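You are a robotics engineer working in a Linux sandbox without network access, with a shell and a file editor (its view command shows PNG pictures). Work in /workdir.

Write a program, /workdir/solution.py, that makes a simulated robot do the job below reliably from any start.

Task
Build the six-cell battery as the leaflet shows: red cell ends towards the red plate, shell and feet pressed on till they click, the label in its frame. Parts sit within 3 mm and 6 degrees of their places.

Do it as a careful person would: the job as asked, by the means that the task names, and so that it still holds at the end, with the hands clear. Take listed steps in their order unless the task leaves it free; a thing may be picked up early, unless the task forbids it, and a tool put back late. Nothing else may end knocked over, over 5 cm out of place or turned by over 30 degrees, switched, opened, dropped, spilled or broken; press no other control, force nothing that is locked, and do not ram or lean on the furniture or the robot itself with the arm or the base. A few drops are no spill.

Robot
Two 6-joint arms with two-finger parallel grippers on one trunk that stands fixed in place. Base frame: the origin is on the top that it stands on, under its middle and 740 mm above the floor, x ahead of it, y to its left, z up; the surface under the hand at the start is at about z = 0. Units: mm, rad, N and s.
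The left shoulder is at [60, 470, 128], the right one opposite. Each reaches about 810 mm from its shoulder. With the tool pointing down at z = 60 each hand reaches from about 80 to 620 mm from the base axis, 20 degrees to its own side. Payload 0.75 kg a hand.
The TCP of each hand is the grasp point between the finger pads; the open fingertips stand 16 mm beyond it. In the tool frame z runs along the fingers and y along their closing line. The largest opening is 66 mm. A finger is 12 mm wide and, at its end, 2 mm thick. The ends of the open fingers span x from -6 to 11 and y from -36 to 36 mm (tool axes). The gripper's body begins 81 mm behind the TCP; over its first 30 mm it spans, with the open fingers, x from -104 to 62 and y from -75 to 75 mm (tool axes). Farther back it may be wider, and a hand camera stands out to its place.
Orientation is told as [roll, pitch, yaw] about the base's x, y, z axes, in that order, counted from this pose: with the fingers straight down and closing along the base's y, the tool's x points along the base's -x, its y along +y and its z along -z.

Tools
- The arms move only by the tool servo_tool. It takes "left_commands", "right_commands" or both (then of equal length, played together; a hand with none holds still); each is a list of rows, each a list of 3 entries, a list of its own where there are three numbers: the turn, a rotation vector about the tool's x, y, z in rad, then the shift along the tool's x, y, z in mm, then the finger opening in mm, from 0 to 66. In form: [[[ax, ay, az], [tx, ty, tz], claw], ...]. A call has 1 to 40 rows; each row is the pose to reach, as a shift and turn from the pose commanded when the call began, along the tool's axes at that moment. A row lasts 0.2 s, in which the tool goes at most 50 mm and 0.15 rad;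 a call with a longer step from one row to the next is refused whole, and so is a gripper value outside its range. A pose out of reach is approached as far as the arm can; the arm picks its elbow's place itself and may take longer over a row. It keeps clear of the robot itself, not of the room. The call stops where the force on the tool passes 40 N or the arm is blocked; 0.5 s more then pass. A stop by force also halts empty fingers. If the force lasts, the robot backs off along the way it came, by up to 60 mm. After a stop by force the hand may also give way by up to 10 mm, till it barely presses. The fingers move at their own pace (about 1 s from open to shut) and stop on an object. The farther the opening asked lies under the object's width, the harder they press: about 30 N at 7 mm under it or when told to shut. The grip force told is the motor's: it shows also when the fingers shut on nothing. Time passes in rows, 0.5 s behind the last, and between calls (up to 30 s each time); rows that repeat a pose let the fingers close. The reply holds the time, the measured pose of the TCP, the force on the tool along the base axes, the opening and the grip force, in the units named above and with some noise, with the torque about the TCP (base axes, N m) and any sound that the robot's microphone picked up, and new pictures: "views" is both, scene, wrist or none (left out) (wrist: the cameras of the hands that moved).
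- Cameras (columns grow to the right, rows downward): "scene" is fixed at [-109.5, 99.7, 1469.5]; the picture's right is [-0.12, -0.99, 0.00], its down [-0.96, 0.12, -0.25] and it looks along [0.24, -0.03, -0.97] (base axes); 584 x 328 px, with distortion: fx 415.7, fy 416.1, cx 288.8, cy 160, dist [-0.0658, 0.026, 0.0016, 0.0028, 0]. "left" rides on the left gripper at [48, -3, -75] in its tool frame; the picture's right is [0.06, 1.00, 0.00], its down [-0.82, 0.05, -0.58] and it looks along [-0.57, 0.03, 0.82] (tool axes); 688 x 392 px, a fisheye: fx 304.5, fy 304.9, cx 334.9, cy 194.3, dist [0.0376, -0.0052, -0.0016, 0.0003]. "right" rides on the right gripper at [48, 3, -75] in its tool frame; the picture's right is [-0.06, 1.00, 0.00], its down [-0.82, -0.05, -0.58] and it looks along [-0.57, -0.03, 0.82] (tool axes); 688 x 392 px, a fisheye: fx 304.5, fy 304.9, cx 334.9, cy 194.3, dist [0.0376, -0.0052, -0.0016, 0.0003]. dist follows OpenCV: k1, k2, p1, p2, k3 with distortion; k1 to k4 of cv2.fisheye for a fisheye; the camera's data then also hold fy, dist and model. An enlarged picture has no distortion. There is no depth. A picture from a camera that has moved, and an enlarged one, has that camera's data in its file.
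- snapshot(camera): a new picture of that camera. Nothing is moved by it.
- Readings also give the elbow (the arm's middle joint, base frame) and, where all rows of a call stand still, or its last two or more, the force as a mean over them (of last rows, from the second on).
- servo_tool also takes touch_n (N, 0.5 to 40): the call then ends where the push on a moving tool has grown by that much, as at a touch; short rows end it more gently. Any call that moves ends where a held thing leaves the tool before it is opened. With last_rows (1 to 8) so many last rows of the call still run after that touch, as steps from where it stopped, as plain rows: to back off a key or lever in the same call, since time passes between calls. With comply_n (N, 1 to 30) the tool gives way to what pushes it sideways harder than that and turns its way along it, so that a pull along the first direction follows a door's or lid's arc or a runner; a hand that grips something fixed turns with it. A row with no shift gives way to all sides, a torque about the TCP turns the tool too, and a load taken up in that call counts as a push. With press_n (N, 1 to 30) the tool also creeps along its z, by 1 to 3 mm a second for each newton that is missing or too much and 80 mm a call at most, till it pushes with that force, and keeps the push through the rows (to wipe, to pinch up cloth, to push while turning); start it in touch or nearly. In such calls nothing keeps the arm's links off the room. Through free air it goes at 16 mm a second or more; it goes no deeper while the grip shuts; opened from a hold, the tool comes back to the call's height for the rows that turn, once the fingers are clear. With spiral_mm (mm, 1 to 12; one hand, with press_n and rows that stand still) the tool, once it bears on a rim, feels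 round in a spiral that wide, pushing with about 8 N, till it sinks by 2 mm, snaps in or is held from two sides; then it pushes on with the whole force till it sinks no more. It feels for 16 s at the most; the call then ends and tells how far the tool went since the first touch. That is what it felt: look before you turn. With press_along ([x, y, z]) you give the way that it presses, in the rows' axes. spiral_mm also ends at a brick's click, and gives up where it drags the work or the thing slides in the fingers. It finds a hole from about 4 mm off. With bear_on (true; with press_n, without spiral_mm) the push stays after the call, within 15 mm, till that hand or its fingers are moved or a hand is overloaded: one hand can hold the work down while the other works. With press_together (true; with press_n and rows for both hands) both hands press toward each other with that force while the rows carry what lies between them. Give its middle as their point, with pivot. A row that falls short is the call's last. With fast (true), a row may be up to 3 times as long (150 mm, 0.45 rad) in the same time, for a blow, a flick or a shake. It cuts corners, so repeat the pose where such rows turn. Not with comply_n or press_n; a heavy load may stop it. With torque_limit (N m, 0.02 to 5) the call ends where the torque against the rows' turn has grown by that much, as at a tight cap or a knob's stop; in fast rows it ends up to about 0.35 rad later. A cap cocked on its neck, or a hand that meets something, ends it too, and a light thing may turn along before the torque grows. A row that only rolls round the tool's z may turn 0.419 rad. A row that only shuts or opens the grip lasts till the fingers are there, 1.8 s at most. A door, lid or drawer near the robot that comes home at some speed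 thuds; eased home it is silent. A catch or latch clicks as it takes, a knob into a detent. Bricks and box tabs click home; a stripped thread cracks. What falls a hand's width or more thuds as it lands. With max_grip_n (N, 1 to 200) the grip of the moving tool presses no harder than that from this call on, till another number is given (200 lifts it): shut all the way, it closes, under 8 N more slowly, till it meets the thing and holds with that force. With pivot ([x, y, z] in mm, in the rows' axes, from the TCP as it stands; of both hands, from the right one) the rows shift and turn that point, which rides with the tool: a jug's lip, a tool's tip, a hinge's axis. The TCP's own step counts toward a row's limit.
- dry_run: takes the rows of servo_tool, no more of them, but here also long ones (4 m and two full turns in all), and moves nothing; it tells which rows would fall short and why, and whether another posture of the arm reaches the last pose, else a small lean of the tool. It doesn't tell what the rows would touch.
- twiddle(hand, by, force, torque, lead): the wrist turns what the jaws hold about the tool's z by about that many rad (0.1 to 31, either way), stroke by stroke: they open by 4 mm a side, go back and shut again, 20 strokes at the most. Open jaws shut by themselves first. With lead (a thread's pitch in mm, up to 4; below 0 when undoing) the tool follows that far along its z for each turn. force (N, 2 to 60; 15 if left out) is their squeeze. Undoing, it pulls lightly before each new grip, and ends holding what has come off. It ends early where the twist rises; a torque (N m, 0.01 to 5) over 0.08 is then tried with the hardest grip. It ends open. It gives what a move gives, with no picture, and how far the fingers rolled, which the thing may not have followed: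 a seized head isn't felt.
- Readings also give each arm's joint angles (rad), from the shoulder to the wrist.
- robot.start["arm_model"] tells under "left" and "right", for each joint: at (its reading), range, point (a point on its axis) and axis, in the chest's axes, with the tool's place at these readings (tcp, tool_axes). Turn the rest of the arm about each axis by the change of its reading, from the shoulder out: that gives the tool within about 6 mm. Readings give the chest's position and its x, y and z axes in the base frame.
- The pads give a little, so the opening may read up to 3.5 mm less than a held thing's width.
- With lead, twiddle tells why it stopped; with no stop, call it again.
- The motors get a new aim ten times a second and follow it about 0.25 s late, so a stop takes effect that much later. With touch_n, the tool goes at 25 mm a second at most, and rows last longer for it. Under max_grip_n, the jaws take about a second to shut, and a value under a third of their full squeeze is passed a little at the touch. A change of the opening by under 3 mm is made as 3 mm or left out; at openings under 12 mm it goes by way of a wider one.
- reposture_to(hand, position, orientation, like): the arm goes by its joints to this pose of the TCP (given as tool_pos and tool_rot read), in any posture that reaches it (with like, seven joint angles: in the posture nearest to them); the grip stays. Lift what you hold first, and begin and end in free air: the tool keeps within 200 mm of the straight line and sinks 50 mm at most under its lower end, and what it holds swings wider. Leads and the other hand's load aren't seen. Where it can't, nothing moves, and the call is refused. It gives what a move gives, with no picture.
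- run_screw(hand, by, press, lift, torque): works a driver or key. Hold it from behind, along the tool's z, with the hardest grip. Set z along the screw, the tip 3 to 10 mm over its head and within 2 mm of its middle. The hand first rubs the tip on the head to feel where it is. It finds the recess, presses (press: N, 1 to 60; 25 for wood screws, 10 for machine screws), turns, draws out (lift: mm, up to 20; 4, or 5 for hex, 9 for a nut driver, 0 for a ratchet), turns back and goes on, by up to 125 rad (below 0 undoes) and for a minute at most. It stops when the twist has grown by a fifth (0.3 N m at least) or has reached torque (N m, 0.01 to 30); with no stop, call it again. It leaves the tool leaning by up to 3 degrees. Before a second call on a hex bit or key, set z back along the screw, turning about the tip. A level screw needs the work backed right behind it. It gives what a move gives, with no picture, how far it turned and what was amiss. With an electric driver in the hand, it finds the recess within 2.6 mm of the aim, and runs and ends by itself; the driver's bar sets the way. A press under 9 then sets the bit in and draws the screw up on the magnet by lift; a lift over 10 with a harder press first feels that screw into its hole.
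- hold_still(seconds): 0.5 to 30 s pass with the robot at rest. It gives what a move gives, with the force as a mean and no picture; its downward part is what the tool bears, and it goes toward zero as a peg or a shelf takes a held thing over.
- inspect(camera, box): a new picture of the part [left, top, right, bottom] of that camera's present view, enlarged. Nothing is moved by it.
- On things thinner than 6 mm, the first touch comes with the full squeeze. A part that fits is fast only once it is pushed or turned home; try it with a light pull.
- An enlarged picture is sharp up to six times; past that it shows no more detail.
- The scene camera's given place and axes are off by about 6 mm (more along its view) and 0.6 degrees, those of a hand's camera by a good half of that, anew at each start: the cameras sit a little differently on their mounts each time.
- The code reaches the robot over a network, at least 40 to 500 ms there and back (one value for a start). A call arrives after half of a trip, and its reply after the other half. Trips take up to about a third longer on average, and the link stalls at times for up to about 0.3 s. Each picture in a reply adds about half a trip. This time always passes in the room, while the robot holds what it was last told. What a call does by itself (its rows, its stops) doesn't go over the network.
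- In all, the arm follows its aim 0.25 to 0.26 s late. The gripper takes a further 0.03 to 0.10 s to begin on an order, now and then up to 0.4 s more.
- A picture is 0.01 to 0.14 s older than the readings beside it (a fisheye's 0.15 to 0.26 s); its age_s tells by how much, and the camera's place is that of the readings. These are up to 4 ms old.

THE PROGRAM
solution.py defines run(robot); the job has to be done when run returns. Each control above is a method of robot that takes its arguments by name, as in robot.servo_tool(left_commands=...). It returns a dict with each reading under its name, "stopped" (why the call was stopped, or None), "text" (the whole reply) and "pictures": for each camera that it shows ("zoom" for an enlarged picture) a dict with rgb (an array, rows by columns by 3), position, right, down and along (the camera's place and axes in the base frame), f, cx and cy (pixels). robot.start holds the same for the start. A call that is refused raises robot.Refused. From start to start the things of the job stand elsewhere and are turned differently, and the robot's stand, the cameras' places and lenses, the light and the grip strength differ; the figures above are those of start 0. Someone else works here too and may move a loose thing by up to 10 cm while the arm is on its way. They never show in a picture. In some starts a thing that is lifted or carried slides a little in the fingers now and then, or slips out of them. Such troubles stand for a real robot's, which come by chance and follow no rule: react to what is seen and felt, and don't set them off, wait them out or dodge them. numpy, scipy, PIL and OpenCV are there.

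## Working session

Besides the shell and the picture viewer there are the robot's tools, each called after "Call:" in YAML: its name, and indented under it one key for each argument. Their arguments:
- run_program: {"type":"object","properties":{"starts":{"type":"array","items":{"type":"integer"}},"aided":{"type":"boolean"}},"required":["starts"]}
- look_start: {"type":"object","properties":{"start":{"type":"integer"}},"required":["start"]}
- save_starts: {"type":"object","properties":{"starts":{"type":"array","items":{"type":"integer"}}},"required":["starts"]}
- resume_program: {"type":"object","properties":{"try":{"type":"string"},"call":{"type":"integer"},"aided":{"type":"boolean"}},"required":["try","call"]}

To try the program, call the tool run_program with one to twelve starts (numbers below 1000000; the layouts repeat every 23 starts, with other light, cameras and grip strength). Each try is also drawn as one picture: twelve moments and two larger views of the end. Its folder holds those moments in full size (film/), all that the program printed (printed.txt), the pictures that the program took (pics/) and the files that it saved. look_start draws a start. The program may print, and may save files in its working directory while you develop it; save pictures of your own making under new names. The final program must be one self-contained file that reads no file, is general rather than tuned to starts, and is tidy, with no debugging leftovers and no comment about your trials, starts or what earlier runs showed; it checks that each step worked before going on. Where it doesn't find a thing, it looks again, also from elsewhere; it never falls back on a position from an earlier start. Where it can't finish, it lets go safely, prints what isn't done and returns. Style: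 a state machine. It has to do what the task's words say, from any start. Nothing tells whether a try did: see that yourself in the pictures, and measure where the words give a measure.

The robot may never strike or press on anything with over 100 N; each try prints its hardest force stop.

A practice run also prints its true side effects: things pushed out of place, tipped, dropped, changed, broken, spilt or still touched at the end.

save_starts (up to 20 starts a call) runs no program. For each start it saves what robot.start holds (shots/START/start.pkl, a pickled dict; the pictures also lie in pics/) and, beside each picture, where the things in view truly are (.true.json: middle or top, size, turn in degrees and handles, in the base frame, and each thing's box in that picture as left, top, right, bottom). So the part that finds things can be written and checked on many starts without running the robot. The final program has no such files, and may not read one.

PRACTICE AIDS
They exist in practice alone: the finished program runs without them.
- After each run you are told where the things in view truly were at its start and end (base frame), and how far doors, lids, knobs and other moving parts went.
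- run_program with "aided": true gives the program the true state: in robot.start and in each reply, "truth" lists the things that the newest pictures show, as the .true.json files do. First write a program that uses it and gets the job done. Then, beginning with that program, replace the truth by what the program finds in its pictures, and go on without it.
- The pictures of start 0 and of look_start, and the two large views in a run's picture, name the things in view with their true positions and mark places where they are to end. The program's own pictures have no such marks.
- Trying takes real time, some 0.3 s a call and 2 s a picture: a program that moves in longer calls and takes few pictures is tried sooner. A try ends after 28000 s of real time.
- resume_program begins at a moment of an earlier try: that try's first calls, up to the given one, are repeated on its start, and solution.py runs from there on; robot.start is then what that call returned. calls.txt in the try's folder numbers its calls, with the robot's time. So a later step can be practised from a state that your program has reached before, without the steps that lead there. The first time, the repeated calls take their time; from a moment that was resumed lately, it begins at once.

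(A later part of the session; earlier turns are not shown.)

View /tmp/open.png

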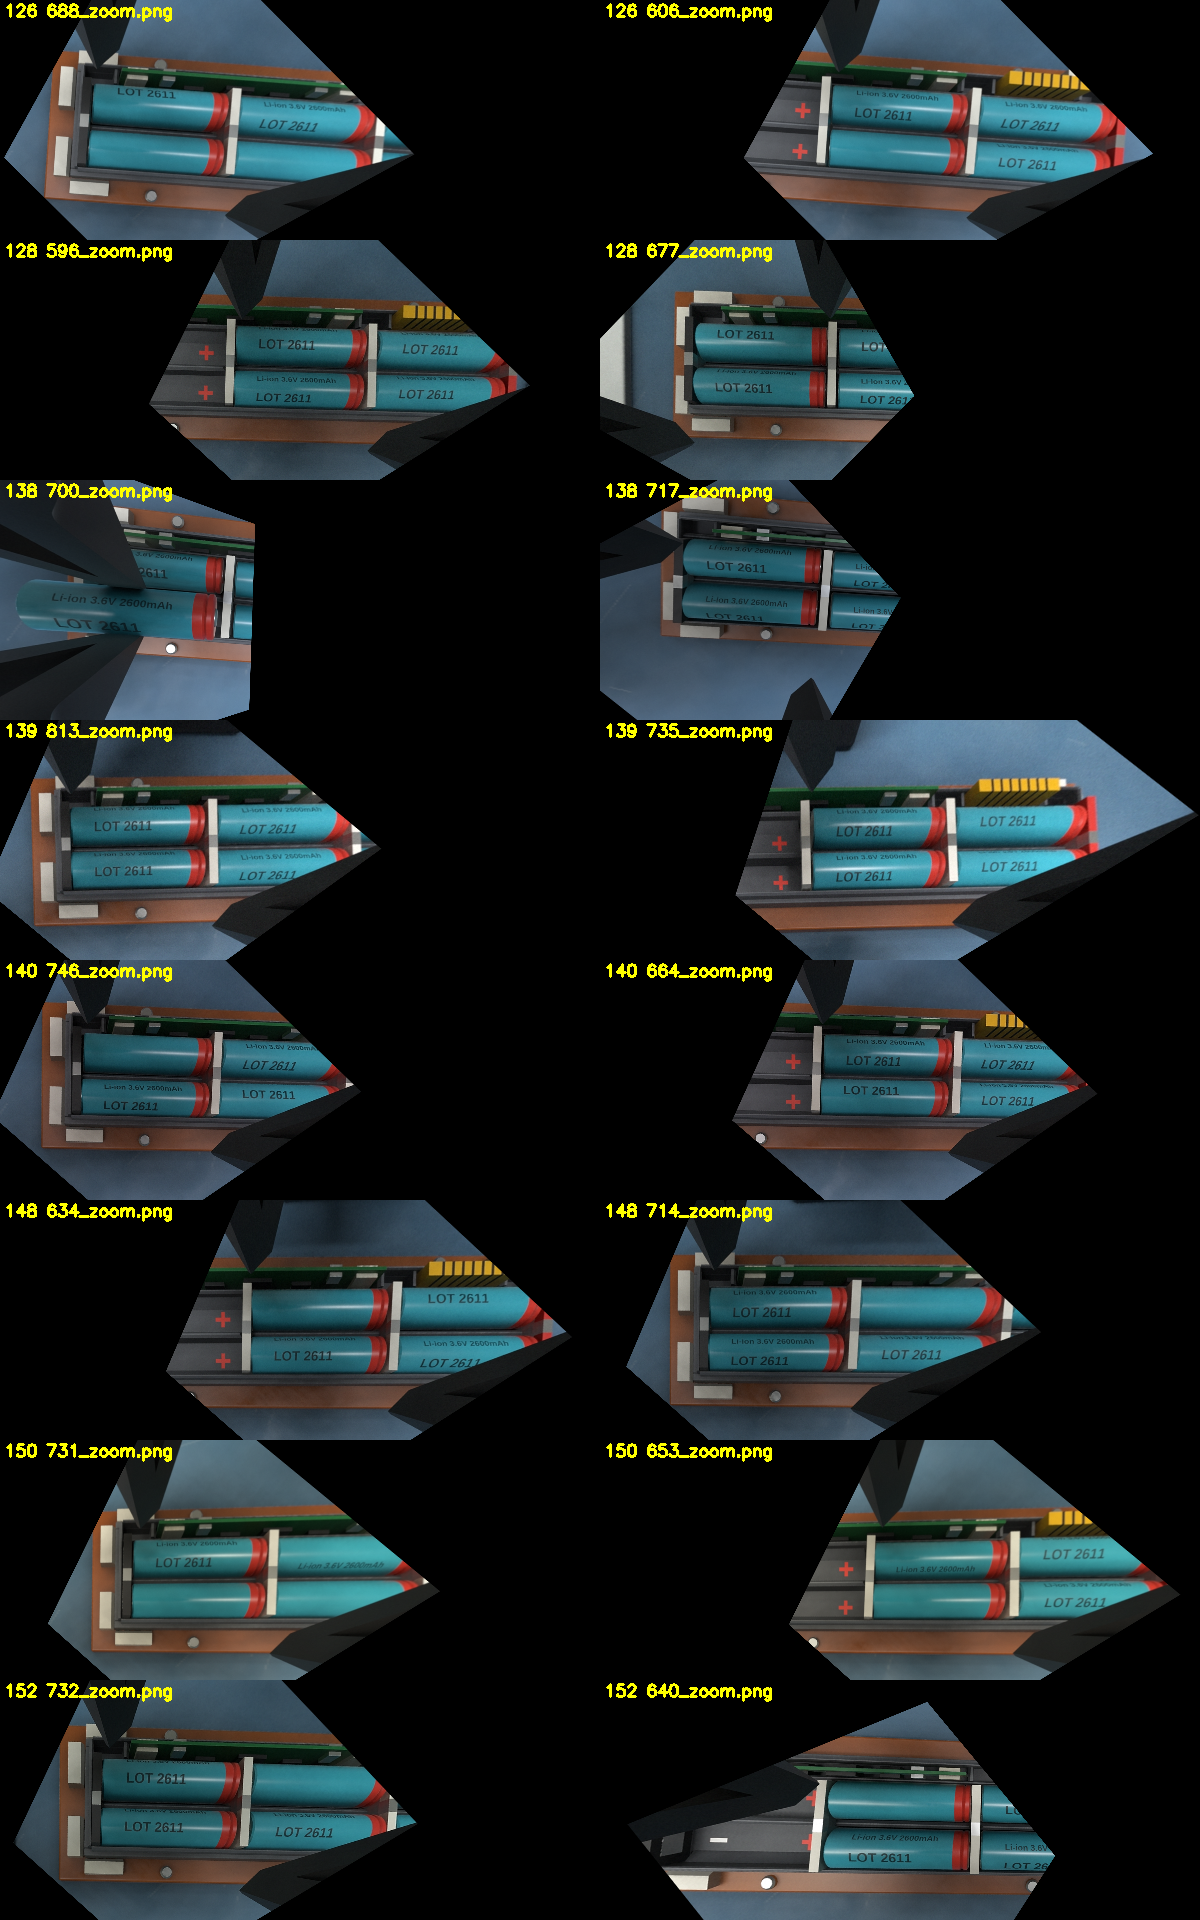

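View /tmp/end.png

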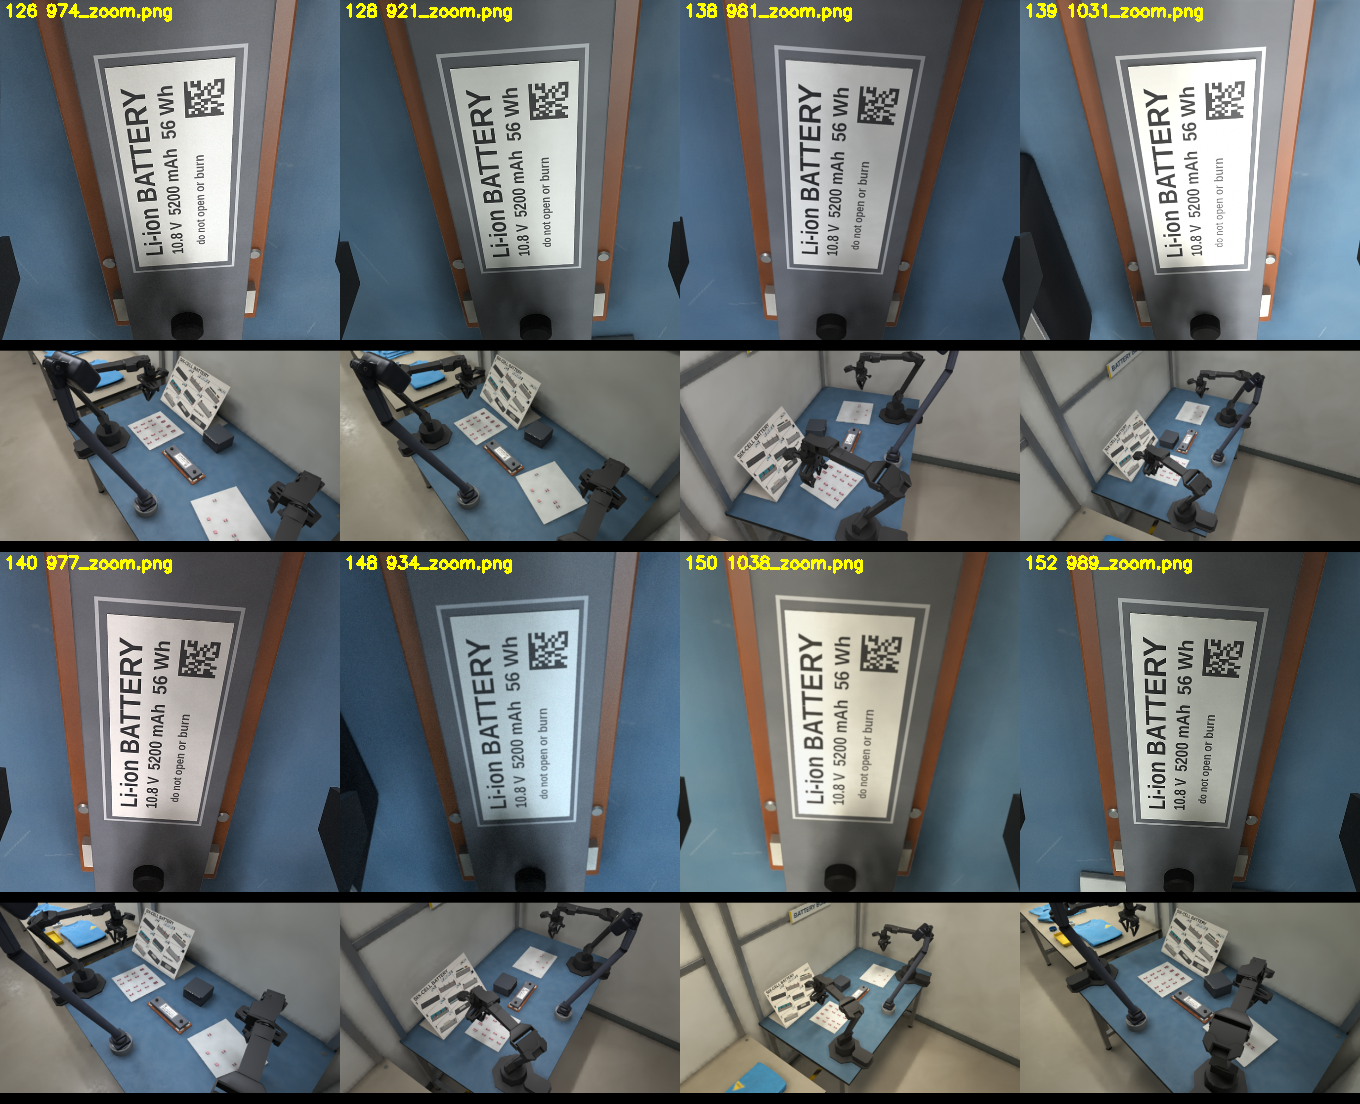

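```bash
cd /workdir && cat dev/src/10_geometry.py dev/src/15_pictures.py dev/src/20_arm.py | cut -c1-135
```

```text
"""Builds the six-cell battery with two soft arms and their hand cameras."""
import copy
from collections import namedtuple
from itertools import product

import cv2
import numpy as np
from scipy.spatial import ConvexHull
from scipy.spatial.transform import Rotation

# --------------------------------------------------------------------------- geometry
# Poses are 4 x 4 matrices; lengths are in mm and angles in rad.

DOWN = np.diag([-1.0, 1.0, -1.0])
UP = np.array([0.0, 0.0, 1.0])


def rotation(vector):
    return cv2.Rodrigues(np.asarray(vector, float))[0]


def rotation_vector(matrix):
    return Rotation.from_matrix(matrix).as_rotvec()


def pose(place=(0, 0, 0), axes=None):
    result = np.eye(4)
    result[:3, 3] = place
    if axes is not None:
        result[:3, :3] = axes
    return result


def flat_pose(x, y, z, yaw):
    return pose((x, y, z), rotation((0, 0, yaw)))


def tool_pose(place, yaw=0.0, pitch=0.0, roll=0.0):
    """The hand pointing down, leant by roll and pitch and then turned by yaw."""
    return pose(place, Rotation.from_euler('xyz', (roll, pitch, yaw)).as_matrix() @ DOWN)


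def inverse(frame):
    return pose(-frame[:3, :3].T @ frame[:3, 3], frame[:3, :3].T)


def apply(frame, points):
    return np.asarray(points, float) @ frame[:3, :3].T + frame[:3, 3]


def nudge(six):
    """The pose of a shift (first three numbers) and a rotation vector (last three)."""
    return pose(six[:3], rotation(six[3:]))


def shifted(frame, shift):
    return pose(frame[:3, 3] + shift, frame[:3, :3])


def angle_between(frame, other):
    return np.arccos(np.clip((np.sum(frame[:3, :3] * other[:3, :3]) - 1) / 2, -1, 1))


def yaw_of(frame):
    return np.arctan2(frame[1, 0], frame[0, 0])


def wrap(angle):
    return (angle + np.pi) % (2 * np.pi) - np.pi


def unit(vector):
    vector = np.asarray(vector, float)
    return vector / np.maximum(np.linalg.norm(vector, axis=-1, keepdims=True), 1e-12)


def orthonormal(matrix):
    left, _, right = np.linalg.svd(matrix)
    return left @ right


def ramp(value, width):
    return np.clip(value / width, 0, 1)


def grid(xs, ys, zs):
    return np.stack(np.meshgrid(xs, ys, zs, indexing='ij'), -1).reshape(-1, 3).astype(float)


def least_squares(residuals, start, steps=6, delta=1e-4):
    """Gauss-Newton; residuals(x) gives the robust residuals first and the priors second."""
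    x = np.array(start, float)
    for step in range(steps):
        data, prior = residuals(x)
        value = np.r_[data, prior]
        slope = np.array([(np.concatenate(residuals(x + delta * e)) - value) / delta for e in np.eye(len(x))]).T
        width = max(1.0, 30.0 / 3 ** step)
        weight = np.r_[1 / np.sqrt(1 + (data / width) ** 2), np.ones(len(prior))]
        x -= np.linalg.lstsq(slope * weight[:, None], value * weight, rcond=None)[0]
    return x
# --------------------------------------------------------------------------- pictures

FAINT = 0.015
TIP = np.array([3.0, 0.0, 16.2])
FINGER = np.vstack([grid((-2, 8), (0, 1.5), (16.2,)), grid((-30,), (7.5, 27), (-57,)), grid((29,), (5, 28), (-52,)),
                    grid((-20, 18), (5, 24), (-33,)), grid((-20, 22), (8, 40), (-80,))])
FINGER_FACES = ConvexHull(FINGER).equations


# A pixel's tones: the logarithms of red over green and of blue over green, the brightness, the brightness over
# that of the surroundings, and how much less blue than these it is.
Tones = namedtuple('Tones', 'r b light ratio warmth')


def neutral(t, within=0.15):
    return ramp(within - np.hypot(t.r, t.b), 0.08)


COLOURS = {
    'teal': lambda t: ramp(-t.r - 1.6 * np.maximum(t.b + 0.03, 0) - 0.08, 0.12) * ramp(t.b + 0.15, 0.08),
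    'green': lambda t: ramp(-t.r - 0.06, 0.1) * ramp(-t.b - 0.05, 0.1),
    'red': lambda t: ramp(t.r - 0.4, 0.15) * ramp(t.b + 0.4 * t.r + 0.02, 0.1),
    'yellow': lambda t: ramp(-t.b - 1.5 * np.abs(t.r - 0.02) - 0.13, 0.15),
    'blue': lambda t: ramp(-t.r - 0.08, 0.06) * ramp(t.b + 0.35 * t.r + 0.01, 0.04),
    'dark': lambda t: neutral(t, 0.24) * np.maximum(ramp(75 - t.light, 30), ramp(0.72 - t.ratio, 0.2)),
    'darker': lambda t: neutral(t, 0.24) * ramp(0.78 - t.ratio, 0.2),
    'paler': lambda t: ramp(t.ratio - 1.1, 0.25),
    'grey': lambda t: neutral(t, 0.155) * ramp(t.light - 55, 25) * ramp(190 - t.light, 25),
    'white': lambda t: neutral(t, 0.155) * ramp(t.light - 130, 30),
    'cream': lambda t: (ramp(t.warmth - 0.012, 0.02) * ramp(-t.b - 0.03, 0.03) * ramp(t.b + 0.25, 0.05)
                        * ramp(0.11 - np.abs(t.r - 0.03), 0.04) * ramp(t.light - 45, 25)),
}


def lookup(image, pixels):
    pixels = np.asarray(pixels, np.float32)
    table = pixels.reshape(len(pixels), -1, 2)
    values = cv2.remap(image, table, None, cv2.INTER_LINEAR, borderMode=cv2.BORDER_REPLICATE)
    return values.reshape(pixels.shape[:-1] + image.shape[2:])


def blocked(faces, eye, points):
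    """Whether the sight lines from eye to the points pass through a convex body."""
    height, slope = faces[:, :3] @ eye + faces[:, 3], (points - eye) @ faces[:, :3].T
    crossing = -height / np.where(np.abs(slope) < 1e-9, 1e-9, slope)
    enters = np.where(slope < 0, crossing, 0).max(-1)
    return enters < np.where(slope >= 0, crossing, 1).min(-1).clip(max=1)


class View:
    """A hand camera's picture, with its lens and the camera's pose."""

    def __init__(self, picture):
        self.rgb = np.ascontiguousarray(picture['rgb'])
        self.focal = np.array([picture['f'], picture.get('fy', picture['f'])], float)
        self.centre = np.array([picture['cx'], picture['cy']], float)
        self.fisheye = np.array(picture['dist'], float) if picture.get('model') == 'fisheye' else None
        axes = orthonormal(np.array([picture['right'], picture['down'], picture['along']], float).T)
        self.read = pose(picture['position'], axes)
        self.pose, self.height = self.read, max(self.read[2, 3], 100.0)
        self.tool, self.width, self.cast, self.maps = None, 66.0, np.zeros(2), {}

    def _bend(self, angle):
        k, square = self.fisheye, angle * angle
        return 1 + square * (k[0] + square * (k[1] + square * (k[2] + square * k[3])))

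    def project(self, points, camera=None):
        camera = self.pose if camera is None else camera
        local = (np.asarray(points, float) - camera[:3, 3]) @ camera[:3, :3]
        if self.fisheye is None:
            scale = 1 / np.maximum(local[..., 2], 1e-3)
        else:
            radius = np.hypot(local[..., 0], local[..., 1]) + 1e-12
            angle = np.minimum(np.arctan2(radius, local[..., 2]), 1.7)
            scale = angle * self._bend(angle) / radius
        return local[..., :2] * scale[..., None] * self.focal + self.centre

    def rays(self, pixels):
        flat = (np.asarray(pixels, float) - self.centre) / self.focal
        if self.fisheye is None:
            depth = np.ones(flat.shape[:-1])
        else:
            radius = np.linalg.norm(flat, axis=-1) + 1e-12
            angle = radius
            for _ in range(6):
                angle = radius / self._bend(angle)
            depth = radius / np.tan(angle)
        return unit(np.concatenate([flat, depth[..., None]], -1)) @ self.pose[:3, :3].T

    def on_plane(self, pixels, height):
        """Where the rays through these pixels meet the level plane at that height."""
        rays = self.rays(pixels)
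        reach = (height - self.pose[2, 3]) / np.minimum(rays[..., 2], -1e-3)
        return self.pose[:3, 3] + rays * reach[..., None]

    def pixel_size(self, point):
        return np.linalg.norm(point - self.pose[:3, 3]) / self.focal[0]

    def sees(self, points):
        """Which points are in the picture and not behind a finger."""
        pixels = self.project(points)
        inside = ((pixels > 3) & (pixels < np.array(self.rgb.shape[1::-1]) - 4)).all(-1)
        inside &= unit(points - self.pose[:3, 3]) @ self.pose[:3, 2] > 0.5
        if self.tool is not None:
            to_tool = inverse(self.tool)
            for side in (1, -1):
                mirror = np.array([1, side, 1])
                shift = np.array([0, self.width / 2, 0])
                inside &= ~blocked(FINGER_FACES, apply(to_tool, self.pose[:3, 3]) * mirror - shift,
                                   apply(to_tool, points) * mirror - shift)
        return inside

    def in_hand(self):
        """The same picture, placed in the tool's frame."""
        other = copy.copy(self)
        other.pose, other.tool = inverse(self.tool) @ self.pose, np.eye(4)
        return other

    def smooth(self):
        if 'smooth' not in self.maps:
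            self.maps['smooth'] = cv2.GaussianBlur(self.rgb.astype(np.float32), (0, 0), 0.6 if self.fisheye is not None else 1.1)
        return self.maps['smooth']

    def colour(self, name):
        """How well each pixel matches a colour, from 0 to 1."""
        if name not in self.maps:
            self.maps[name] = COLOURS[name](self.tones()).astype(np.float32)
        return self.maps[name]

    def surroundings(self, image):
        """The median of a map of 0 to 255 over some 40 mm round each pixel."""
        scale = min(self.height / self.focal[0] / 2, 1.0)
        small = cv2.resize(image, None, fx=scale, fy=scale, interpolation=cv2.INTER_AREA)
        return cv2.resize(cv2.medianBlur(np.clip(small + 0.5, 0, 255).astype(np.uint8), 21).astype(np.float32), image.shape[::-1])

    def tones(self):
        if 'tones' not in self.maps:
            logs, light = np.log(self.smooth() + 8), self.smooth().mean(2)
            red, blue = logs[..., 0] - logs[..., 1] - self.cast[0], logs[..., 2] - logs[..., 1] - self.cast[1]
            self.maps['tones'] = Tones(red, blue, light, (light + 10) / (self.surroundings(light) + 10),
                                       (self.surroundings(128 + 400 * blue) - 128) / 400 - blue)
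        return self.maps['tones']

    def edges(self):
        """Thin edges, as their strength times the cosine and the sine of twice their direction."""
        if 'edges' not in self.maps:
            image = self.smooth()
            level = 8 * (cv2.blur(image, (5, 5)).mean(2, keepdims=True) + 30)
            dx, dy = cv2.Sobel(image, cv2.CV_32F, 1, 0) / level, cv2.Sobel(image, cv2.CV_32F, 0, 1) / level
            double = np.dstack([(dx * dx - dy * dy).mean(2), (2 * dx * dy).mean(2)])
            power, angle = np.linalg.norm(double, axis=2), np.arctan2(double[..., 1], double[..., 0]) / 2
            rows, columns = np.indices(power.shape, np.float32)
            crest = np.ones(power.shape, bool)
            for way in (1, -1):
                crest &= power >= cv2.remap(power, columns + way * np.cos(angle), rows + way * np.sin(angle), cv2.INTER_LINEAR)
            self.maps['edges'] = double * (crest / (power + FAINT ** 2))[..., None]
        return self.maps['edges']

    def sample(self, name, pixels, level):
        """A colour's or the edges' map at these pixels, blurred over about 2 ** level pixels."""
        if (name, 0) not in self.maps:
            self.maps[name, 0] = cv2.GaussianBlur(self.edges() if name == 'edges' else self.colour(name), (0, 0), 0.8)
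        for k in range(1, level + 1):
            if (name, k) not in self.maps:
                self.maps[name, k] = cv2.pyrDown(self.maps[name, k - 1]) * (1.7 if name == 'edges' else 1)
        return lookup(self.maps[name, level], pixels / 2 ** level)
# --------------------------------------------------------------------------- arms

JOINTS = [0, 1, 3, 4, 5, 6]
LINK_MASS = np.array([0.0, 0.8, 0.6, 0.3, 0.3, 0.8])
WRIST_TO_TCP = 200.0
REACH = 592.0
FULL_SQUEEZE = 200.0
STIFFNESS = np.array([60.0, 280.0, 240.0, 40.0, 105.0, 40.0])  # N m per rad
CAMERAS = {'left': nudge((48.0, -2.9, -74.6, -0.4897, -0.4616, 1.4597)),
           'right': nudge((48.0, 2.9, -74.6, -0.4687, -0.4981, 1.5746))}


class Trouble(Exception):
    """A step did not work out."""


class Chain:
    """The kinematics of one arm, from the robot's own model."""

    def __init__(self, start, side):
        model = start['arm_model'][side]
        chest = pose(start['chest position'], orthonormal(np.array(start['chest axes']).T))
        self.home = np.array(model['at'])[JOINTS]
        self.limits = np.array(model['range'])[JOINTS]
        self.points = apply(chest, np.array(model['point'])[JOINTS])
        self.axes = unit(np.array(model['axis'])[JOINTS] @ chest[:3, :3].T)
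        self.tool = chest @ pose(model['tcp'], orthonormal(np.array(model['tool_axes']).T))
        self.shoulder = self.points[1]

    def corrected(self, offsets, shift):
        """The chain whose joints truly stand that much further than they read, and which is shifted as a whole."""
        other = copy.copy(self)
        other.home, other.points, other.tool = self.home - offsets, self.points + shift, shifted(self.tool, shift)
        other.shoulder = other.points[1]
        return other

    def links(self, joints):
        """The tool's pose, and a point on each joint's axis with that axis."""
        turn, shift = np.eye(3), np.zeros(3)
        points, axes = np.empty((6, 3)), np.empty((6, 3))
        for j in range(6):
            points[j], axes[j] = turn @ self.points[j] + shift, turn @ self.axes[j]
            turn = turn @ rotation(self.axes[j] * (joints[j] - self.home[j]))
            shift = points[j] - turn @ self.points[j]
        return pose(shift, turn) @ self.tool, points, axes

    def forward(self, joints):
        return self.links(joints)[0]

    def jacobian(self, joints):
        tool, points, axes = self.links(joints)
        return tool, np.vstack([np.cross(axes, tool[:3, 3] - points).T, axes.T])

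    def solve(self, target, seed):
        """The joint angles near seed that reach target, or None."""
        joints = np.array(seed, float)
        scale = np.array([1, 1, 1, WRIST_TO_TCP, WRIST_TO_TCP, WRIST_TO_TCP])
        for _ in range(40):
            tool, slope = self.jacobian(joints)
            error = scale * np.r_[target[:3, 3] - tool[:3, 3], rotation_vector(target[:3, :3] @ tool[:3, :3].T)]
            if np.abs(error).max() < 0.01:
                return joints
            slope = slope * scale[:, None]
            step = np.linalg.solve(slope.T @ slope + np.eye(6), slope.T @ error)
            joints += step * min(1.0, 0.5 / np.abs(step).max())
        return None

    def wrist(self, target):
        return target[:3, 3] - WRIST_TO_TCP * target[:3, 2] - self.shoulder

    def allows(self, joints, spare):
        margin = 0.1 + 0.15 * spare
        return (joints > self.limits[:, 0] + margin).all() and (joints < self.limits[:, 1] - margin).all()

    def posture(self, target, spare=1.0):
        """The usual posture (elbow up, forearm not flipped) for a pose, with some reach to spare; or None."""
        wrist = self.wrist(target)
        if np.linalg.norm(wrist) > REACH - 12 * spare or np.hypot(wrist[0], wrist[1]) < 110 + 15 * spare:
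            return None
        seed = self.home.copy()
        seed[0] = np.arctan2(wrist[1], wrist[0]) * self.axes[0, 2]
        tool, _, axes = self.links(seed)
        seed[5] += rotation_vector(target[:3, :3] @ tool[:3, :3].T) @ axes[5]
        joints = self.solve(target, seed)
        if joints is None:
            return None
        joints[5] = wrap(joints[5])
        return joints if self.allows(joints, spare) and abs(joints[3]) < 2.2 else None

    def drawn_in(self, target):
        """That pose, shifted level towards the shoulder as far as it takes to reach it."""
        wrist = self.wrist(target)
        excess = np.hypot(*wrist[:2]) - np.sqrt((REACH - 6) ** 2 - wrist[2] ** 2)
        return shifted(target, -max(excess, 0) * unit(wrist * (1, 1, 0)))

    def gravity(self, joints):
        """The torque (N m) of the arm's own weight on each joint."""
        tool, points, axes = self.links(joints)
        centres = np.vstack([(points[:5] + points[1:]) / 2, apply(tool, (-10, 0, -100))])
        moments = np.cumsum((LINK_MASS[:, None] * centres)[::-1], 0)[::-1]
        masses = np.cumsum(LINK_MASS[::-1])[::-1]
        return np.sum(np.cross(moments - masses[:, None] * points, -0.00981 * UP) * axes, 1)


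class Arm:
    """One arm. Its poses are true ones: the readings corrected by the calibration."""

    def __init__(self, robot, side):
        self.robot, self.side = robot, side
        self.sign = 1 if side == 'left' else -1
        self.model = Chain(robot.start, side)
        self.chain, self.mount = self.model, CAMERAS[side]
        self.bias = np.zeros((2, 6))
        self.claw, self.held, self.in_hand, self.sounds = 66.0, None, None, ''
        self.gaps, self.gap, self.cast = [], np.zeros(6), np.zeros(2)
        self.read(robot.start)
        self.lens = self.view(robot.start['pictures'][side])
        self.command, self.synced = self.joints.copy(), False

    # ---- readings and pictures

    def read(self, reply):
        self.reply, self.sounds = reply, self.sounds + str(reply.get('heard', ''))
        roll, pitch, yaw = reply[self.side + '_tool_rot']
        rough = np.array(reply[self.side + '_joint angles'])[JOINTS]
        self.told = tool_pose(reply[self.side + '_tool_pos'], yaw, pitch, roll)
        fine = self.model.solve(pose(self.told[:3, 3] + self.gap[:3], rotation(self.gap[3:]) @ self.told[:3, :3]), rough)
        self.joints = rough if fine is None or np.abs(fine - rough).max() > 0.03 else fine
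        self.width = reply[self.side + '_gripper_width']
        self.force = np.array(reply[self.side + '_contact_force'], float)
        return reply

    @property
    def pose(self):
        return self.chain.forward(self.joints)

    def view(self, picture):
        """Places a picture; the first after a move also tells how the pictures' poses differ from the readings."""
        view = View(picture)
        tool = view.read @ inverse(CAMERAS[self.side])
        if self.told is not None:
            self.gaps.append(np.r_[(tool - self.told)[:3, 3], rotation_vector(tool[:3, :3] @ self.told[:3, :3].T)])
            self.gap, self.told = np.median(self.gaps, 0), None
        joints = self.model.solve(tool, self.joints)
        self.joints = self.joints if joints is None else joints
        view.arm, view.joints, view.width, view.cast = self, self.joints.copy(), self.width, self.cast
        view.tool = self.pose
        view.pose = view.tool @ self.mount
        return view

    def look(self):
        return self.view(self.robot.snapshot(camera=self.side)['pictures'][self.side])

    def zoom(self, box):
        return self.view(self.robot.inspect(camera=self.side, box=[int(v) for v in box])['pictures']['zoom'])

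    def zoom_on(self, points, margin=10.0):
        """A picture of these points and a margin round them, enlarged if they leave room for that."""
        self.lens.pose = self.pose @ self.mount
        size = np.array(self.lens.rgb.shape[1::-1]) - 1
        pixels = np.clip(self.lens.project(points), 0, size)
        half = np.ptp(pixels, axis=0).max() / 2 + margin / self.lens.pixel_size(points.mean(0))
        if half > 0.65 * size[1]:
            return self.look()
        half = np.clip(half, size[0] / 12, size[1] / 2)
        middle = np.clip((pixels.min(0) + pixels.max(0)) / 2, half, size - half)
        return self.zoom([*(middle - half), *(middle + half)])

    # ---- motion

    def sync(self):
        """Gives the arm an absolute aim, so that the commanded pose is known again."""
        self.command = self.joints + self.lag(self.joints, np.zeros(6))
        aim = self.model.forward(self.command)
        angles = Rotation.from_matrix(aim[:3, :3] @ DOWN).as_euler('xyz')
        self.read(self.robot.reposture_to(hand=self.side, position=aim[:3, 3].tolist(), orientation=angles.tolist(),
                                          like=self.reply[self.side + '_joint angles']))
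        self.synced = True

    def lag(self, joints, direction):
        """How far the command has to lead each joint, at rest (0) or moving (-1 or 1)."""
        load = self.chain.gravity(joints)
        rest = np.array([0, -2.9, -1.4, -5, -5, 0]) * load
        band = np.array([3, 6 + 1.5 * abs(load[1]), 6, 2, 3, 2.5])
        learnt = np.where(direction > 0, self.bias[1], self.bias[0]) * np.abs(direction) + \
            self.bias.mean(0) * (1 - np.abs(direction))
        return (rest + band * direction) / 1000 + learnt

    def play(self, commands, **options):
        """Sends a list of commanded joint angles as rows of servo_tool."""
        if not self.synced:
            self.sync()
        commands = self.paced(commands)
        for first in range(0, len(commands), 40):
            origin = inverse(self.model.forward(self.command))
            steps = [origin @ self.model.forward(joints) for joints in commands[first:first + 40]]
            rows = [[rotation_vector(step[:3, :3]).tolist(), step[:3, 3].tolist(), float(self.claw)] for step in steps]
            reply = self.read(self.robot.servo_tool(**{self.side + '_commands': rows}, **options))
            self.command = commands[first + len(rows) - 1]
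            if reply['stopped']:
                self.synced = False
                raise Trouble(reply['stopped'])
        return reply

    def paced(self, commands):
        """Splits steps that are too long for one row."""
        result, last = [], self.command
        for joints in commands:
            step = inverse(self.chain.forward(last)) @ self.chain.forward(joints)
            size = max(np.linalg.norm(step[:3, 3]) / 45, np.linalg.norm(rotation_vector(step[:3, :3])) / 0.13)
            count = max(1, int(np.ceil(size)))
            result += [last + (joints - last) * (k + 1) / count for k in range(count)]
            last = joints
        return result

    def follow(self, path, free=True):
        """Runs along joint angles, with the command leading by what friction holds back."""
        before, commands = self.joints, []
        for joints in path:
            moving = np.abs(joints - before) > 0.0012
            direction = np.where(moving, np.sign(joints - before), 0)
            before = np.where(moving, joints, before)
            commands.append(joints + self.lag(joints, direction))
        self.play(commands + [commands[-1], path[-1] + self.lag(path[-1], 0.3 * direction)])
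        if np.linalg.norm((self.chain.forward(path[-1]) - self.pose)[:3, 3]) > 18:
            self.synced = False
            raise Trouble('the %s arm fell short' % self.side)
        if free:
            miss = np.clip(path[-1] - self.joints, -0.008, 0.008)
            for j in np.flatnonzero(direction):
                self.bias[int(direction[j] > 0), j] += 0.3 * miss[j]
            self.bias = np.clip(self.bias, -0.015, 0.015)

    def line(self, target, step=30.0, start=None, arc=False):
        """Joint angles along the way to target, straight or else round the shoulder."""
        first = self.joints if start is None else start
        last = self.chain.posture(target, 0.0)
        if last is None:
            raise Trouble('a pose is out of reach of the %s arm' % self.side)
        origin = self.chain.forward(first)
        length = np.linalg.norm(target[:3, 3] - origin[:3, 3])
        turn = np.abs((last - first)[3:]).sum() + abs(last[0] - first[0])
        count = max(1, int(np.ceil(max(length / step, turn / 0.16))))
        path = []
        for k in range(1, count + 1):
            share = k / count
            joints = first + (last - first) * share
            place = origin[:3, 3] + (target[:3, 3] - origin[:3, 3]) * share
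            straight = None if arc else self.chain.solve(pose(place, self.chain.forward(joints)[:3, :3]), joints)
            usable = straight is not None and np.abs(straight - joints).max() < 0.6 and self.chain.allows(straight, 0.0)
            path.append(straight if usable else joints)
        return path

    def move(self, target, step=30.0, free=True):
        self.follow(self.line(target, step), free)

    def settle(self, target, across=0.4, height=1.2, turn=0.008, tries=8):
        """Corrects until the tool is that near to target; the demands ease a little with each try."""
        for attempt in range(tries):
            error = (self.pose - target)[:3, 3]
            twist = np.abs(rotation_vector(self.pose[:3, :3] @ target[:3, :3].T)).max()
            if max(np.abs(error[:2]).max() / across, abs(error[2]) / height, twist / turn) < 1 + 0.07 * attempt:
                break
            self.move(target, 4.0)

    def above(self, target):
        return (self.pose - target)[2, 3]

    def descend(self, target, step=3.0):
        """Goes down to target in short steps, urging a little where it stalls; tells how far above it the tool was held up."""
        give = np.sum(self.chain.jacobian(self.joints)[1][2] ** 2 / STIFFNESS) / 1000
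        urges, level = give * np.array([0, 0.6, 1.8, 3.6, 6]), 0
        while self.above(target) > 0.7 and level < len(urges):
            before = self.above(target)
            self.move(shifted(target, UP * (max(before - step, 0) - urges[level])), 1.6, free=False)
            level = level + 1 if before - self.above(target) < 0.25 * min(step, before) else level // 2
        return self.above(target)

    def push(self, target, force):
        """Leads the command so that the tool, at target's place and its present height, pushes straight down."""
        joints = self.line(shifted(target, UP * self.above(target)))[-1]
        torque = self.chain.jacobian(joints)[1][2] * -force / 1000
        command = joints + self.lag(joints, np.sign(torque) * (np.abs(torque) > 0.3)) + torque / STIFFNESS
        return self.play([command] * 2)

    def grip(self, opening, squeeze=FULL_SQUEEZE):
        self.claw = float(np.clip(opening, 0, 66))
        if not self.synced:
            self.sync()
        self.play([self.command] * 2, max_grip_n=squeeze)
```

```bash
cd /workdir && cat dev/src/40_bench.py dev/src/45_plans.py
```

```text
# --------------------------------------------------------------------------- what stands on the bench

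DISPENSER_TOP = 75.0
SHELL_TOP = 31.0


class Part:
    def __init__(self, kind, frame, score):
        self.kind, self.pose, self.score, self.seat = kind, frame, score, None
        self.failures = []  # the arms that have failed to take it, each with its tool's pose

    @property
    def place(self):
        return self.pose[:3, 3]

    @property
    def toppled(self):
        return abs(self.pose[2, 2]) < 0.55

    def box(self):
        return Box(self.pose, self.kind.half, 1.0)

    def wariness(self, arm, tool):
        """The cost of taking it in a way that is like one that has failed."""
        return sum(4 + 10 * ramp(0.3 - angle_between(tool, tried), 0.3) for other, tried in self.failures if other is arm)


class Seat:
    """A part's place in the battery, in the jig's frame."""

    def __init__(self, step, kind, x, y, z, yaw=0.0):
        self.step, self.kind, self.pose = step, kind, flat_pose(x, y, z, yaw)
        self.part, self.pressed = None, False


def leaflet_seats():
    """The seats in the leaflet's order."""
    plates = zip((BLACK_PLATE, WHITE_PLATE, WHITE_PLATE, RED_PLATE), (-105, -35, 35, 105))
    return ([Seat(2, kind, x, -4.0, 19, np.pi / 2) for kind, x in plates]
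            + [Seat(3, BOARD, -30, 22.25, 19), Seat(3, CONNECTOR, 70, 22.25, 19)]
            + [Seat(4, CELL, bay, lane, 19) for bay in BAYS[::-1] for lane in LANES[::-1]]
            + [Seat(5, SHELL, 0, 0.45, SHELL_TOP - 7.5)]
            + [Seat(6, FOOT, x, 0.45, SHELL_TOP + 4) for x in (-90, 90)]
            + [Seat(7, LABEL, 0, 0.45, SHELL_TOP)])


class Box:
    """Something to keep away from by a margin."""

    def __init__(self, frame, half, margin):
        self.place, self.inverse, self.half, self.margin = frame[:3, 3], inverse(frame), np.array(half, float), margin

    def clearance(self, points):
        outside = np.abs(apply(self.inverse, points)) - self.half
        return np.linalg.norm(np.maximum(outside, 0), axis=-1) + np.minimum(outside.max(-1), 0) - self.margin

    def hides(self, points, eye):
        faces = np.c_[np.vstack([np.eye(3), -np.eye(3)]), -np.tile(self.half, 2)]
        return blocked(faces, apply(self.inverse, eye), apply(self.inverse, points))


FINGER_SKIN = np.array([(x, y, TIP[2] - up) for up in (0, 3, 6, 10, 15, 22, 30, 38, 45, 52, 60, 75)
                        for x in np.linspace(-2 - 0.36 * up, 8 + 0.19 * up, 4) for y in (0.1 * up, 1.5 + 0.46 * up)])
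HAND_SKIN = np.vstack([grid((-40, -6, 28), np.linspace(-78, 78, 9), (-75, -105)), grid((38, 62), (-22, 0, 22), (-72, -100)),
                       grid((-120, -90, -60), (-25, 0, 25), (-94, -145)), grid((-35, 35), (-35, 35), (-160, -200, -235))])


def hand_points(tool, width):
    """Points on the skin of the hand; those of the fingers come first."""
    finger = FINGER_SKIN + (0, width / 2, 0)
    return apply(tool, np.vstack([finger, finger * (1, -1, 1), HAND_SKIN]))


def hand_boxes(tool):
    """The fingers, the rail, the cameras and the wrist of a hand."""
    return [Box(tool @ pose(middle), half, 5) for middle, half in (((0, 0, -30), (20, 30, 46)), ((-6, 0, -90), (34, 78, 15)),
                                                                   ((-29, 0, -110), (91, 25, 38)), ((0, 0, -190), (35, 35, 45)))]


class Bench:
    """The parts, the seats and all that the hands must keep clear of."""

    CELLS = grid(np.arange(-100, 760, 5), np.arange(-700, 700, 5), (0,)).reshape(172, 280, 3)

    def __init__(self):
        self.jig, self.parts, self.seats = None, [], leaflet_seats()
        self.walls, self.snags = [], []
        self.bare, self.top = np.zeros(self.CELLS.shape[:2], np.float32), None
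        self.fixtures = {'trunk': Box(pose(), (0, 0, 600), 42), 'flange': Box(pose(), (48, 48, 16), 3)}

    def note_arm(self, arm):
        foot = pose(arm.chain.shoulder * (1, 1, 0))
        self.fixtures[arm.side + ' plate'] = Box(foot, (92, 92, 20), 5)
        self.fixtures[arm.side + ' base'] = Box(foot, (0, 0, 135), 118)

    def goal(self, seat):
        return self.jig @ seat.pose

    def seated(self, seat, frame):
        """The pose of its seat, if a part at that pose lies in it or only waits to be pressed; else None."""
        kind = seat.kind
        ends = grid((-kind.half[0], kind.half[0]), (0,), (0,) if kind is CELL else (0, kind.half[2]))
        for goal in (self.goal(seat) @ spin for spin in kind.spins):
            miss = apply(frame, ends) - apply(goal, ends)
            if np.abs(miss[:, :2]).max() < 2.8 and miss[:, 2].max() < 2.8 + (0 if seat.pressed else kind.release + kind.play):
                return goal
        return None

    def loose(self, kind):
        return [part for part in self.parts if part.kind is kind and part.seat is None]

    def open_seats(self, kind):
        return [seat for seat in self.seats if seat.kind is kind and seat.part is None]

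    def is_fitted(self, kind, places, eye):
        """Whether a part of that kind that the eye sees at these places is one that is in its seat already."""
        sights = unit(places - eye)
        return np.any([(np.linalg.norm(np.cross(sights, part.place - eye), axis=-1) < 8) | (part.box().clearance(places) < 2)
                       for part in self.parts if part.seat and part.kind is kind], 0)

    def in_jig(self, places):
        return (np.abs(apply(inverse(self.jig), places)[..., :2]) < (128, 45)).all(-1)

    def may_lie(self, kind, places, eye):
        """Whether what the eye sees at these places could be a loose part of that kind."""
        free = np.all([box.clearance(places) + box.margin > 3 for box in self.fixtures.values()], 0)
        printed = 'leaflet' in self.fixtures and self.fixtures['leaflet'].hides(places, eye)
        return free & (self.top.clearance(places) < 0) & ~(printed | self.is_fitted(kind, places, eye))

    def boxes(self, ignore=(), jig=True):
        boxes = list(self.fixtures.values()) + self.walls + self.snags + [part.box() for part in self.parts if part not in ignore]
        if jig and self.jig is not None:
            boxes += [Box(self.jig, (112, 29, 22), 1), Box(self.jig, (126, 43, 14), 1)]
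        return boxes

    def clearance(self, tool, width, boxes, load=None):
        """The least room that the hand, and the points of its load, have at that pose."""
        points = hand_points(tool, width)
        room = min(points[:, 2].min() + 2, points[2 * len(FINGER_SKIN):, 2].min() - 12)
        points = points if load is None else np.vstack([points, apply(tool, load)])
        near = [box for box in boxes if box.clearance(tool[:3, 3]) < 260]
        return min([room] + [box.clearance(points).min() for box in near])

    def fixture_room(self, tool, width):
        points = hand_points(tool, width)
        return min(box.clearance(points).min() for box in self.fixtures.values())

    def hidden(self, points, eye):
        """How many of these points the fixtures hide from the eye."""
        return np.any([box.hides(points + 0.05 * (eye - points), eye) for box in self.fixtures.values()], 0).sum()

    def note_bare(self, view):
        """Marks where the picture shows the bare bench."""
        blue = view.sample('blue', view.project(self.CELLS), 0) * view.sees(self.CELLS)
        self.bare = np.maximum(self.bare, blue * (np.linalg.norm(self.CELLS - view.pose[:3, 3], axis=2) < 1.8 * view.height))
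        view.maps.clear()

    def is_bare(self, points):
        return lookup(self.bare, ((points - self.CELLS[0, 0]) / 5)[..., 1::-1]) > 0.5

    def find_edges(self):
        """The bench's top is the box round the largest bare patch; the room's walls are behind it and on its right."""
        mask = cv2.morphologyEx((self.bare > 0.5).astype(np.uint8), cv2.MORPH_OPEN, disc(3))
        labels = cv2.connectedComponents(mask)[1]
        if not labels.any():
            raise Trouble('the bench is not seen')
        points = self.CELLS[labels == 1 + np.bincount(labels.ravel())[1:].argmax()]
        self.top = Box(pose((points.max(0) + points.min(0)) / 2), np.ptp(points, axis=0) / 2 + 100 * UP, 0)
        self.walls = [Box(pose((points[:, 0].max() + 110, 0, 0)), (100, 900, 900), 0),
                      Box(pose((0, points[:, 1].min() - 150, 0)), (900, 100, 900), 0)]

    def find_leaflet(self, views):
        """The leaflet hides a long strip of the bench, with bare bench before it and at its ends."""
        hidden = grid((10, 50, 90), np.linspace(-200, 200, 21), (0,))
        bare = np.vstack([grid((-12,), np.linspace(-200, 200, 21), (0,)), grid((10, 30, 50, 70, 90), (-225, 225), (0,))])
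        frames = np.array([flat_pose(x, y, 0, yaw) for x, y, yaw in
                           grid(range(350, 650, 10), range(-460, 470, 10), (-0.2, 0, 0.2))])
        share = [self.is_bare(carried(frames, points)).mean(1) for points in (bare, hidden)]
        guess = frames[np.argmax(share[0] - 2 * share[1])]
        fit = Fit(leaflet_shape, views, guess, (6, 10, 2, 0.003, 0.03, 0.04)).run(600)
        if fit.lines > 0.3:
            self.fixtures['leaflet'] = Box(fit.pose @ LEAFLET_SHEET @ pose((5, 0, 0)), (5, 210, 149), 8)
            self.fixtures['stand'] = Box(fit.pose @ pose((100, 0, 0)), (95, 210, 16), 3)

    def note_dispenser(self, label):
        level = flat_pose(*label[:2, 3], 0, yaw_of(label))
        self.fixtures['dispenser'] = Box(level @ pose((36, 0, 0)), (54, 58, DISPENSER_TOP), 4)
        self.fixtures['peel bar'] = Box(level @ pose((-18, 0, 0)), (5, 50, DISPENSER_TOP), 1.5)
        self.fixtures['overhang'] = Box(level @ pose((-30, 0, 0)), (15, 19, DISPENSER_TOP + 1), 6)

    def note_snags(self, places):
        """Places where something unseen held up the fingertips."""
        self.snags += [Box(pose(place), (0, 0, 0), 3) for place in places]

    def overlapping(self, kind, frame):
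        """The loose parts that lie where a part of that kind would at that pose."""
        box = Box(frame, kind.half, 3)
        return [part for part in self.parts if part.seat is None and (part.kind is LABEL) == (kind is LABEL)
                and (min(part.box().clearance(frame[:3, 3]) - 2, box.clearance(part.place)) < 0
                     or part.kind is kind and np.linalg.norm((part.place - frame[:3, 3])[:2]) < max(13, 1.4 * kind.half[1]))]

    def note(self, kind, fit):
        """Takes in a sighting: a new part, or a better pose for a known one."""
        others = self.overlapping(kind, fit.pose)
        if not any(part.score >= fit.score + 0.25 * (part.kind is not kind) for part in others):
            self.forget([part for part in others if fit.score > part.score + 0.25 * (part.kind is not kind)])
            self.parts.append(Part(kind, fit.pose, fit.score))

    def forget(self, parts):
        self.parts = [part for part in self.parts if part not in parts]
# --------------------------------------------------------------------------- choosing an arm and a hold

LEANS = (0.0, 0.15, -0.15, 0.3, -0.3, 0.42, -0.42, 0.55, -0.55)
RELAY = 9.0  # the cost of standing a part on the bench and taking it anew

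# A plan: the arm; the turn from the part's pose to its pose in the shut fingers, and the tool's pose in that;
# and the pose to bring it to, or None if it has to go by way of the bench.
Plan = namedtuple('Plan', 'cost arm turn hold goal')
NO_PLAN = Plan(np.inf, None, None, None, None)


def holding(along, tips, yaw=0.0, lean=0.0):
    """The tool's pose in the frame of a part that it holds from above."""
    return tool_pose((along, 0, tips + 4 * abs(np.sin(lean))), yaw, lean) @ pose(-TIP)


def thickness(kind, hold):
    return 2 * kind.half[np.abs(hold[:3, 1]).argmax()]


def handing_place(kind):
    """How far from a part's middle each of two hands holds it."""
    return min(kind.half[0] - 9, 14)


def holds(part):
    """The ways to take a part, each with its cost and whether it also serves to put the part in."""
    kind = part.kind
    if part.toppled:
        upright = pose(axes=rotation((np.sign(part.pose[2, 1]) * -np.pi / 2, 0, 0)))
        return [(upright @ holding(way * handing_place(kind), 1.0 - kind.half[1], yaw, lean), 10 * abs(lean), True)
                for way in (1, -1) for yaw in (0, np.pi) for lean in LEANS[:7]]
    ways = [(holding(along, kind.tips, yaw, lean), abs(along) / 7 + 10 * abs(lean), abs(lean) < 0.5)
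            for along in kind.shifts for yaw in ((0, np.pi) if kind is CELL else (0,)) for lean in LEANS]
    if kind is CELL:
        ways += [(pose(axes=rotation((roll, 0, 0))) @ hold, cost + 2.5, serves)
                 for hold, cost, serves in ways for roll in (0.2, -0.2)]
    if kind in PLATES + (CONNECTOR,):
        ways += [(holding(0, -2.0, np.pi / 2, lean), 3 + 10 * abs(lean), False) for lean in LEANS]
    if kind is CONNECTOR:
        ways += [(holding(0, 3.5, np.pi / 2, lean), 6 + 35 * abs(lean), True) for lean in LEANS[:5]]
    return ways


def turns(part, frame):
    """The turns by which the fingers may come at a part, each with its cost; a roll tips any but a cell a little."""
    kind = part.kind
    if kind is FOOT:
        return [(spin, 25 * abs((frame @ spin)[2, 1])) for spin in kind.spins]
    rolls = {CELL: ((0.2, 1.6), (0.4, 3.2), (0.55, 20)), SHELL: ((0.06, 6), (0.14, 30))}
    rolls = rolls.get(kind, ((0.13, 30),) if part.toppled else ((0.13, 6), (0.26, 30), (0.4, 50)))
    rolls = [(0, 0)] + [(way * roll, cost) for roll, cost in rolls for way in (1, -1)]
    return [(spin @ pose(axes=rotation((roll, 0, 0))), cost) for roll, cost in rolls
            for spin in kind.spins[:1 if part.toppled else None]]


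def meetings(arm, hold):
    """The pose in which an arm holds out a toppled part, its top turned to the other arm."""
    frames = [pose((290, 0, 130), rotation((arm.sign * np.pi / 4, 0, 0)) @ rotation((0, 0, yaw))) for yaw in (0, np.pi)]
    return [frame for frame in frames if (frame @ hold)[2, 2] < 0]


def cheapest(options):
    return min(options, key=lambda option: option[0], default=(np.inf, None))


class Planner:
    """Plans for bringing a part to a seat."""

    def __init__(self, bench, arms, part, seat):
        self.bench, self.arms, self.part, self.seat = bench, arms, part, seat
        harmless = [other for other in bench.parts if other.kind is CELL or not other.seat]
        self.round_seat = bench.boxes([part] + harmless, jig=False)
        ways = [(arm, hold, cost, *(self.putting(arm, hold) if serves else (np.inf, None)))
                for arm in arms for hold, cost, serves in holds(part)]
        self.least = min(cost + put for _, _, cost, put, _ in ways)
        if self.least == np.inf:
            raise Trouble('the seat of the %s is out of reach' % part.kind.name)
        self.options = [Plan(cost + put - self.least, arm, None, hold, goal) if part.toppled or put < self.least + RELAY
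                        else Plan(cost + RELAY, arm, None, hold, None) for arm, hold, cost, put, goal in ways]

    def putting(self, arm, hold):
        """The cost of putting the part in with that hold, and its pose then."""
        kind = self.part.kind
        goals = meetings(arm, hold) if self.part.toppled else [self.bench.goal(self.seat) @ spin for spin in kind.spins]
        return cheapest((arm.cost(goal @ pose(kind.release * UP) @ hold, thickness(kind, hold) + 5, self.round_seat), goal)
                        for goal in goals)

    def best(self, frame, arms):
        """The cheapest plan if the part lies at that pose."""
        boxes, best = self.bench.boxes([self.part]), NO_PLAN
        for option in sorted(self.options, key=lambda option: option.cost):
            for turn, cost in turns(self.part, frame) if option.arm in arms else ():
                if option.cost + cost < best.cost:
                    tool = frame @ turn @ option.hold
                    cost += self.part.wariness(option.arm, tool)
                    cost += option.arm.cost(tool, thickness(self.part.kind, option.hold) + 8, boxes)
                    best = cheapest([best, option._replace(cost=option.cost + cost, turn=turn)])
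        return best

    def resting_place(self, arm, hold):
        """A bare spot on which that arm can stand the part, and from which it gets to its seat most easily."""
        half, bench = self.part.kind.half, self.bench
        boxes, side = bench.boxes([self.part]), np.sign(bench.goal(self.seat)[1, 3])
        ground = grid(np.linspace(-1, 1, 9) * (half[0] + 10), np.linspace(-1, 1, 5) * (half[1] + 14), (-half[2],))
        frames = np.array([flat_pose(x, y, half[2], yaw) for x, y, yaw in
                           grid(range(110, 450, 15), range(-300, 310, 15), np.arange(8) * np.pi / 4)])
        wrists = carried(frames @ hold, -WRIST_TO_TCP * UP[None])[:, 0]
        frames = frames[np.linalg.norm(wrists - arm.chain.shoulder, axis=1) < REACH - 14]
        frames = frames[bench.is_bare(carried(frames, ground)).all(1)]
        room = np.min([box.clearance(carried(frames, ground + 10 * UP)).min(1) for box in boxes], 0)
        order = np.argsort(np.abs(frames[:, 1, 3] - side * 25) / 15 - np.minimum(room, 25) / 6)
        best = (np.inf, None)
        for rank, frame in enumerate(frames[order][room[order] > 0][:500]):
            tool, opening = frame @ hold, thickness(self.part.kind, hold) + 14
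            cost = arm.cost(tool, opening, boxes) + max(15 - bench.fixture_room(tool, opening), 0) / 4
            if cost < best[0]:
                cost += self.best(frame, self.arms).cost
            if cost < best[0] and arm.route(shifted(tool, UP * HOVER)) is not None:
                best = (cost, frame)
            if best[0] < 2 + rank / 40:
                break
        return best[1]
```

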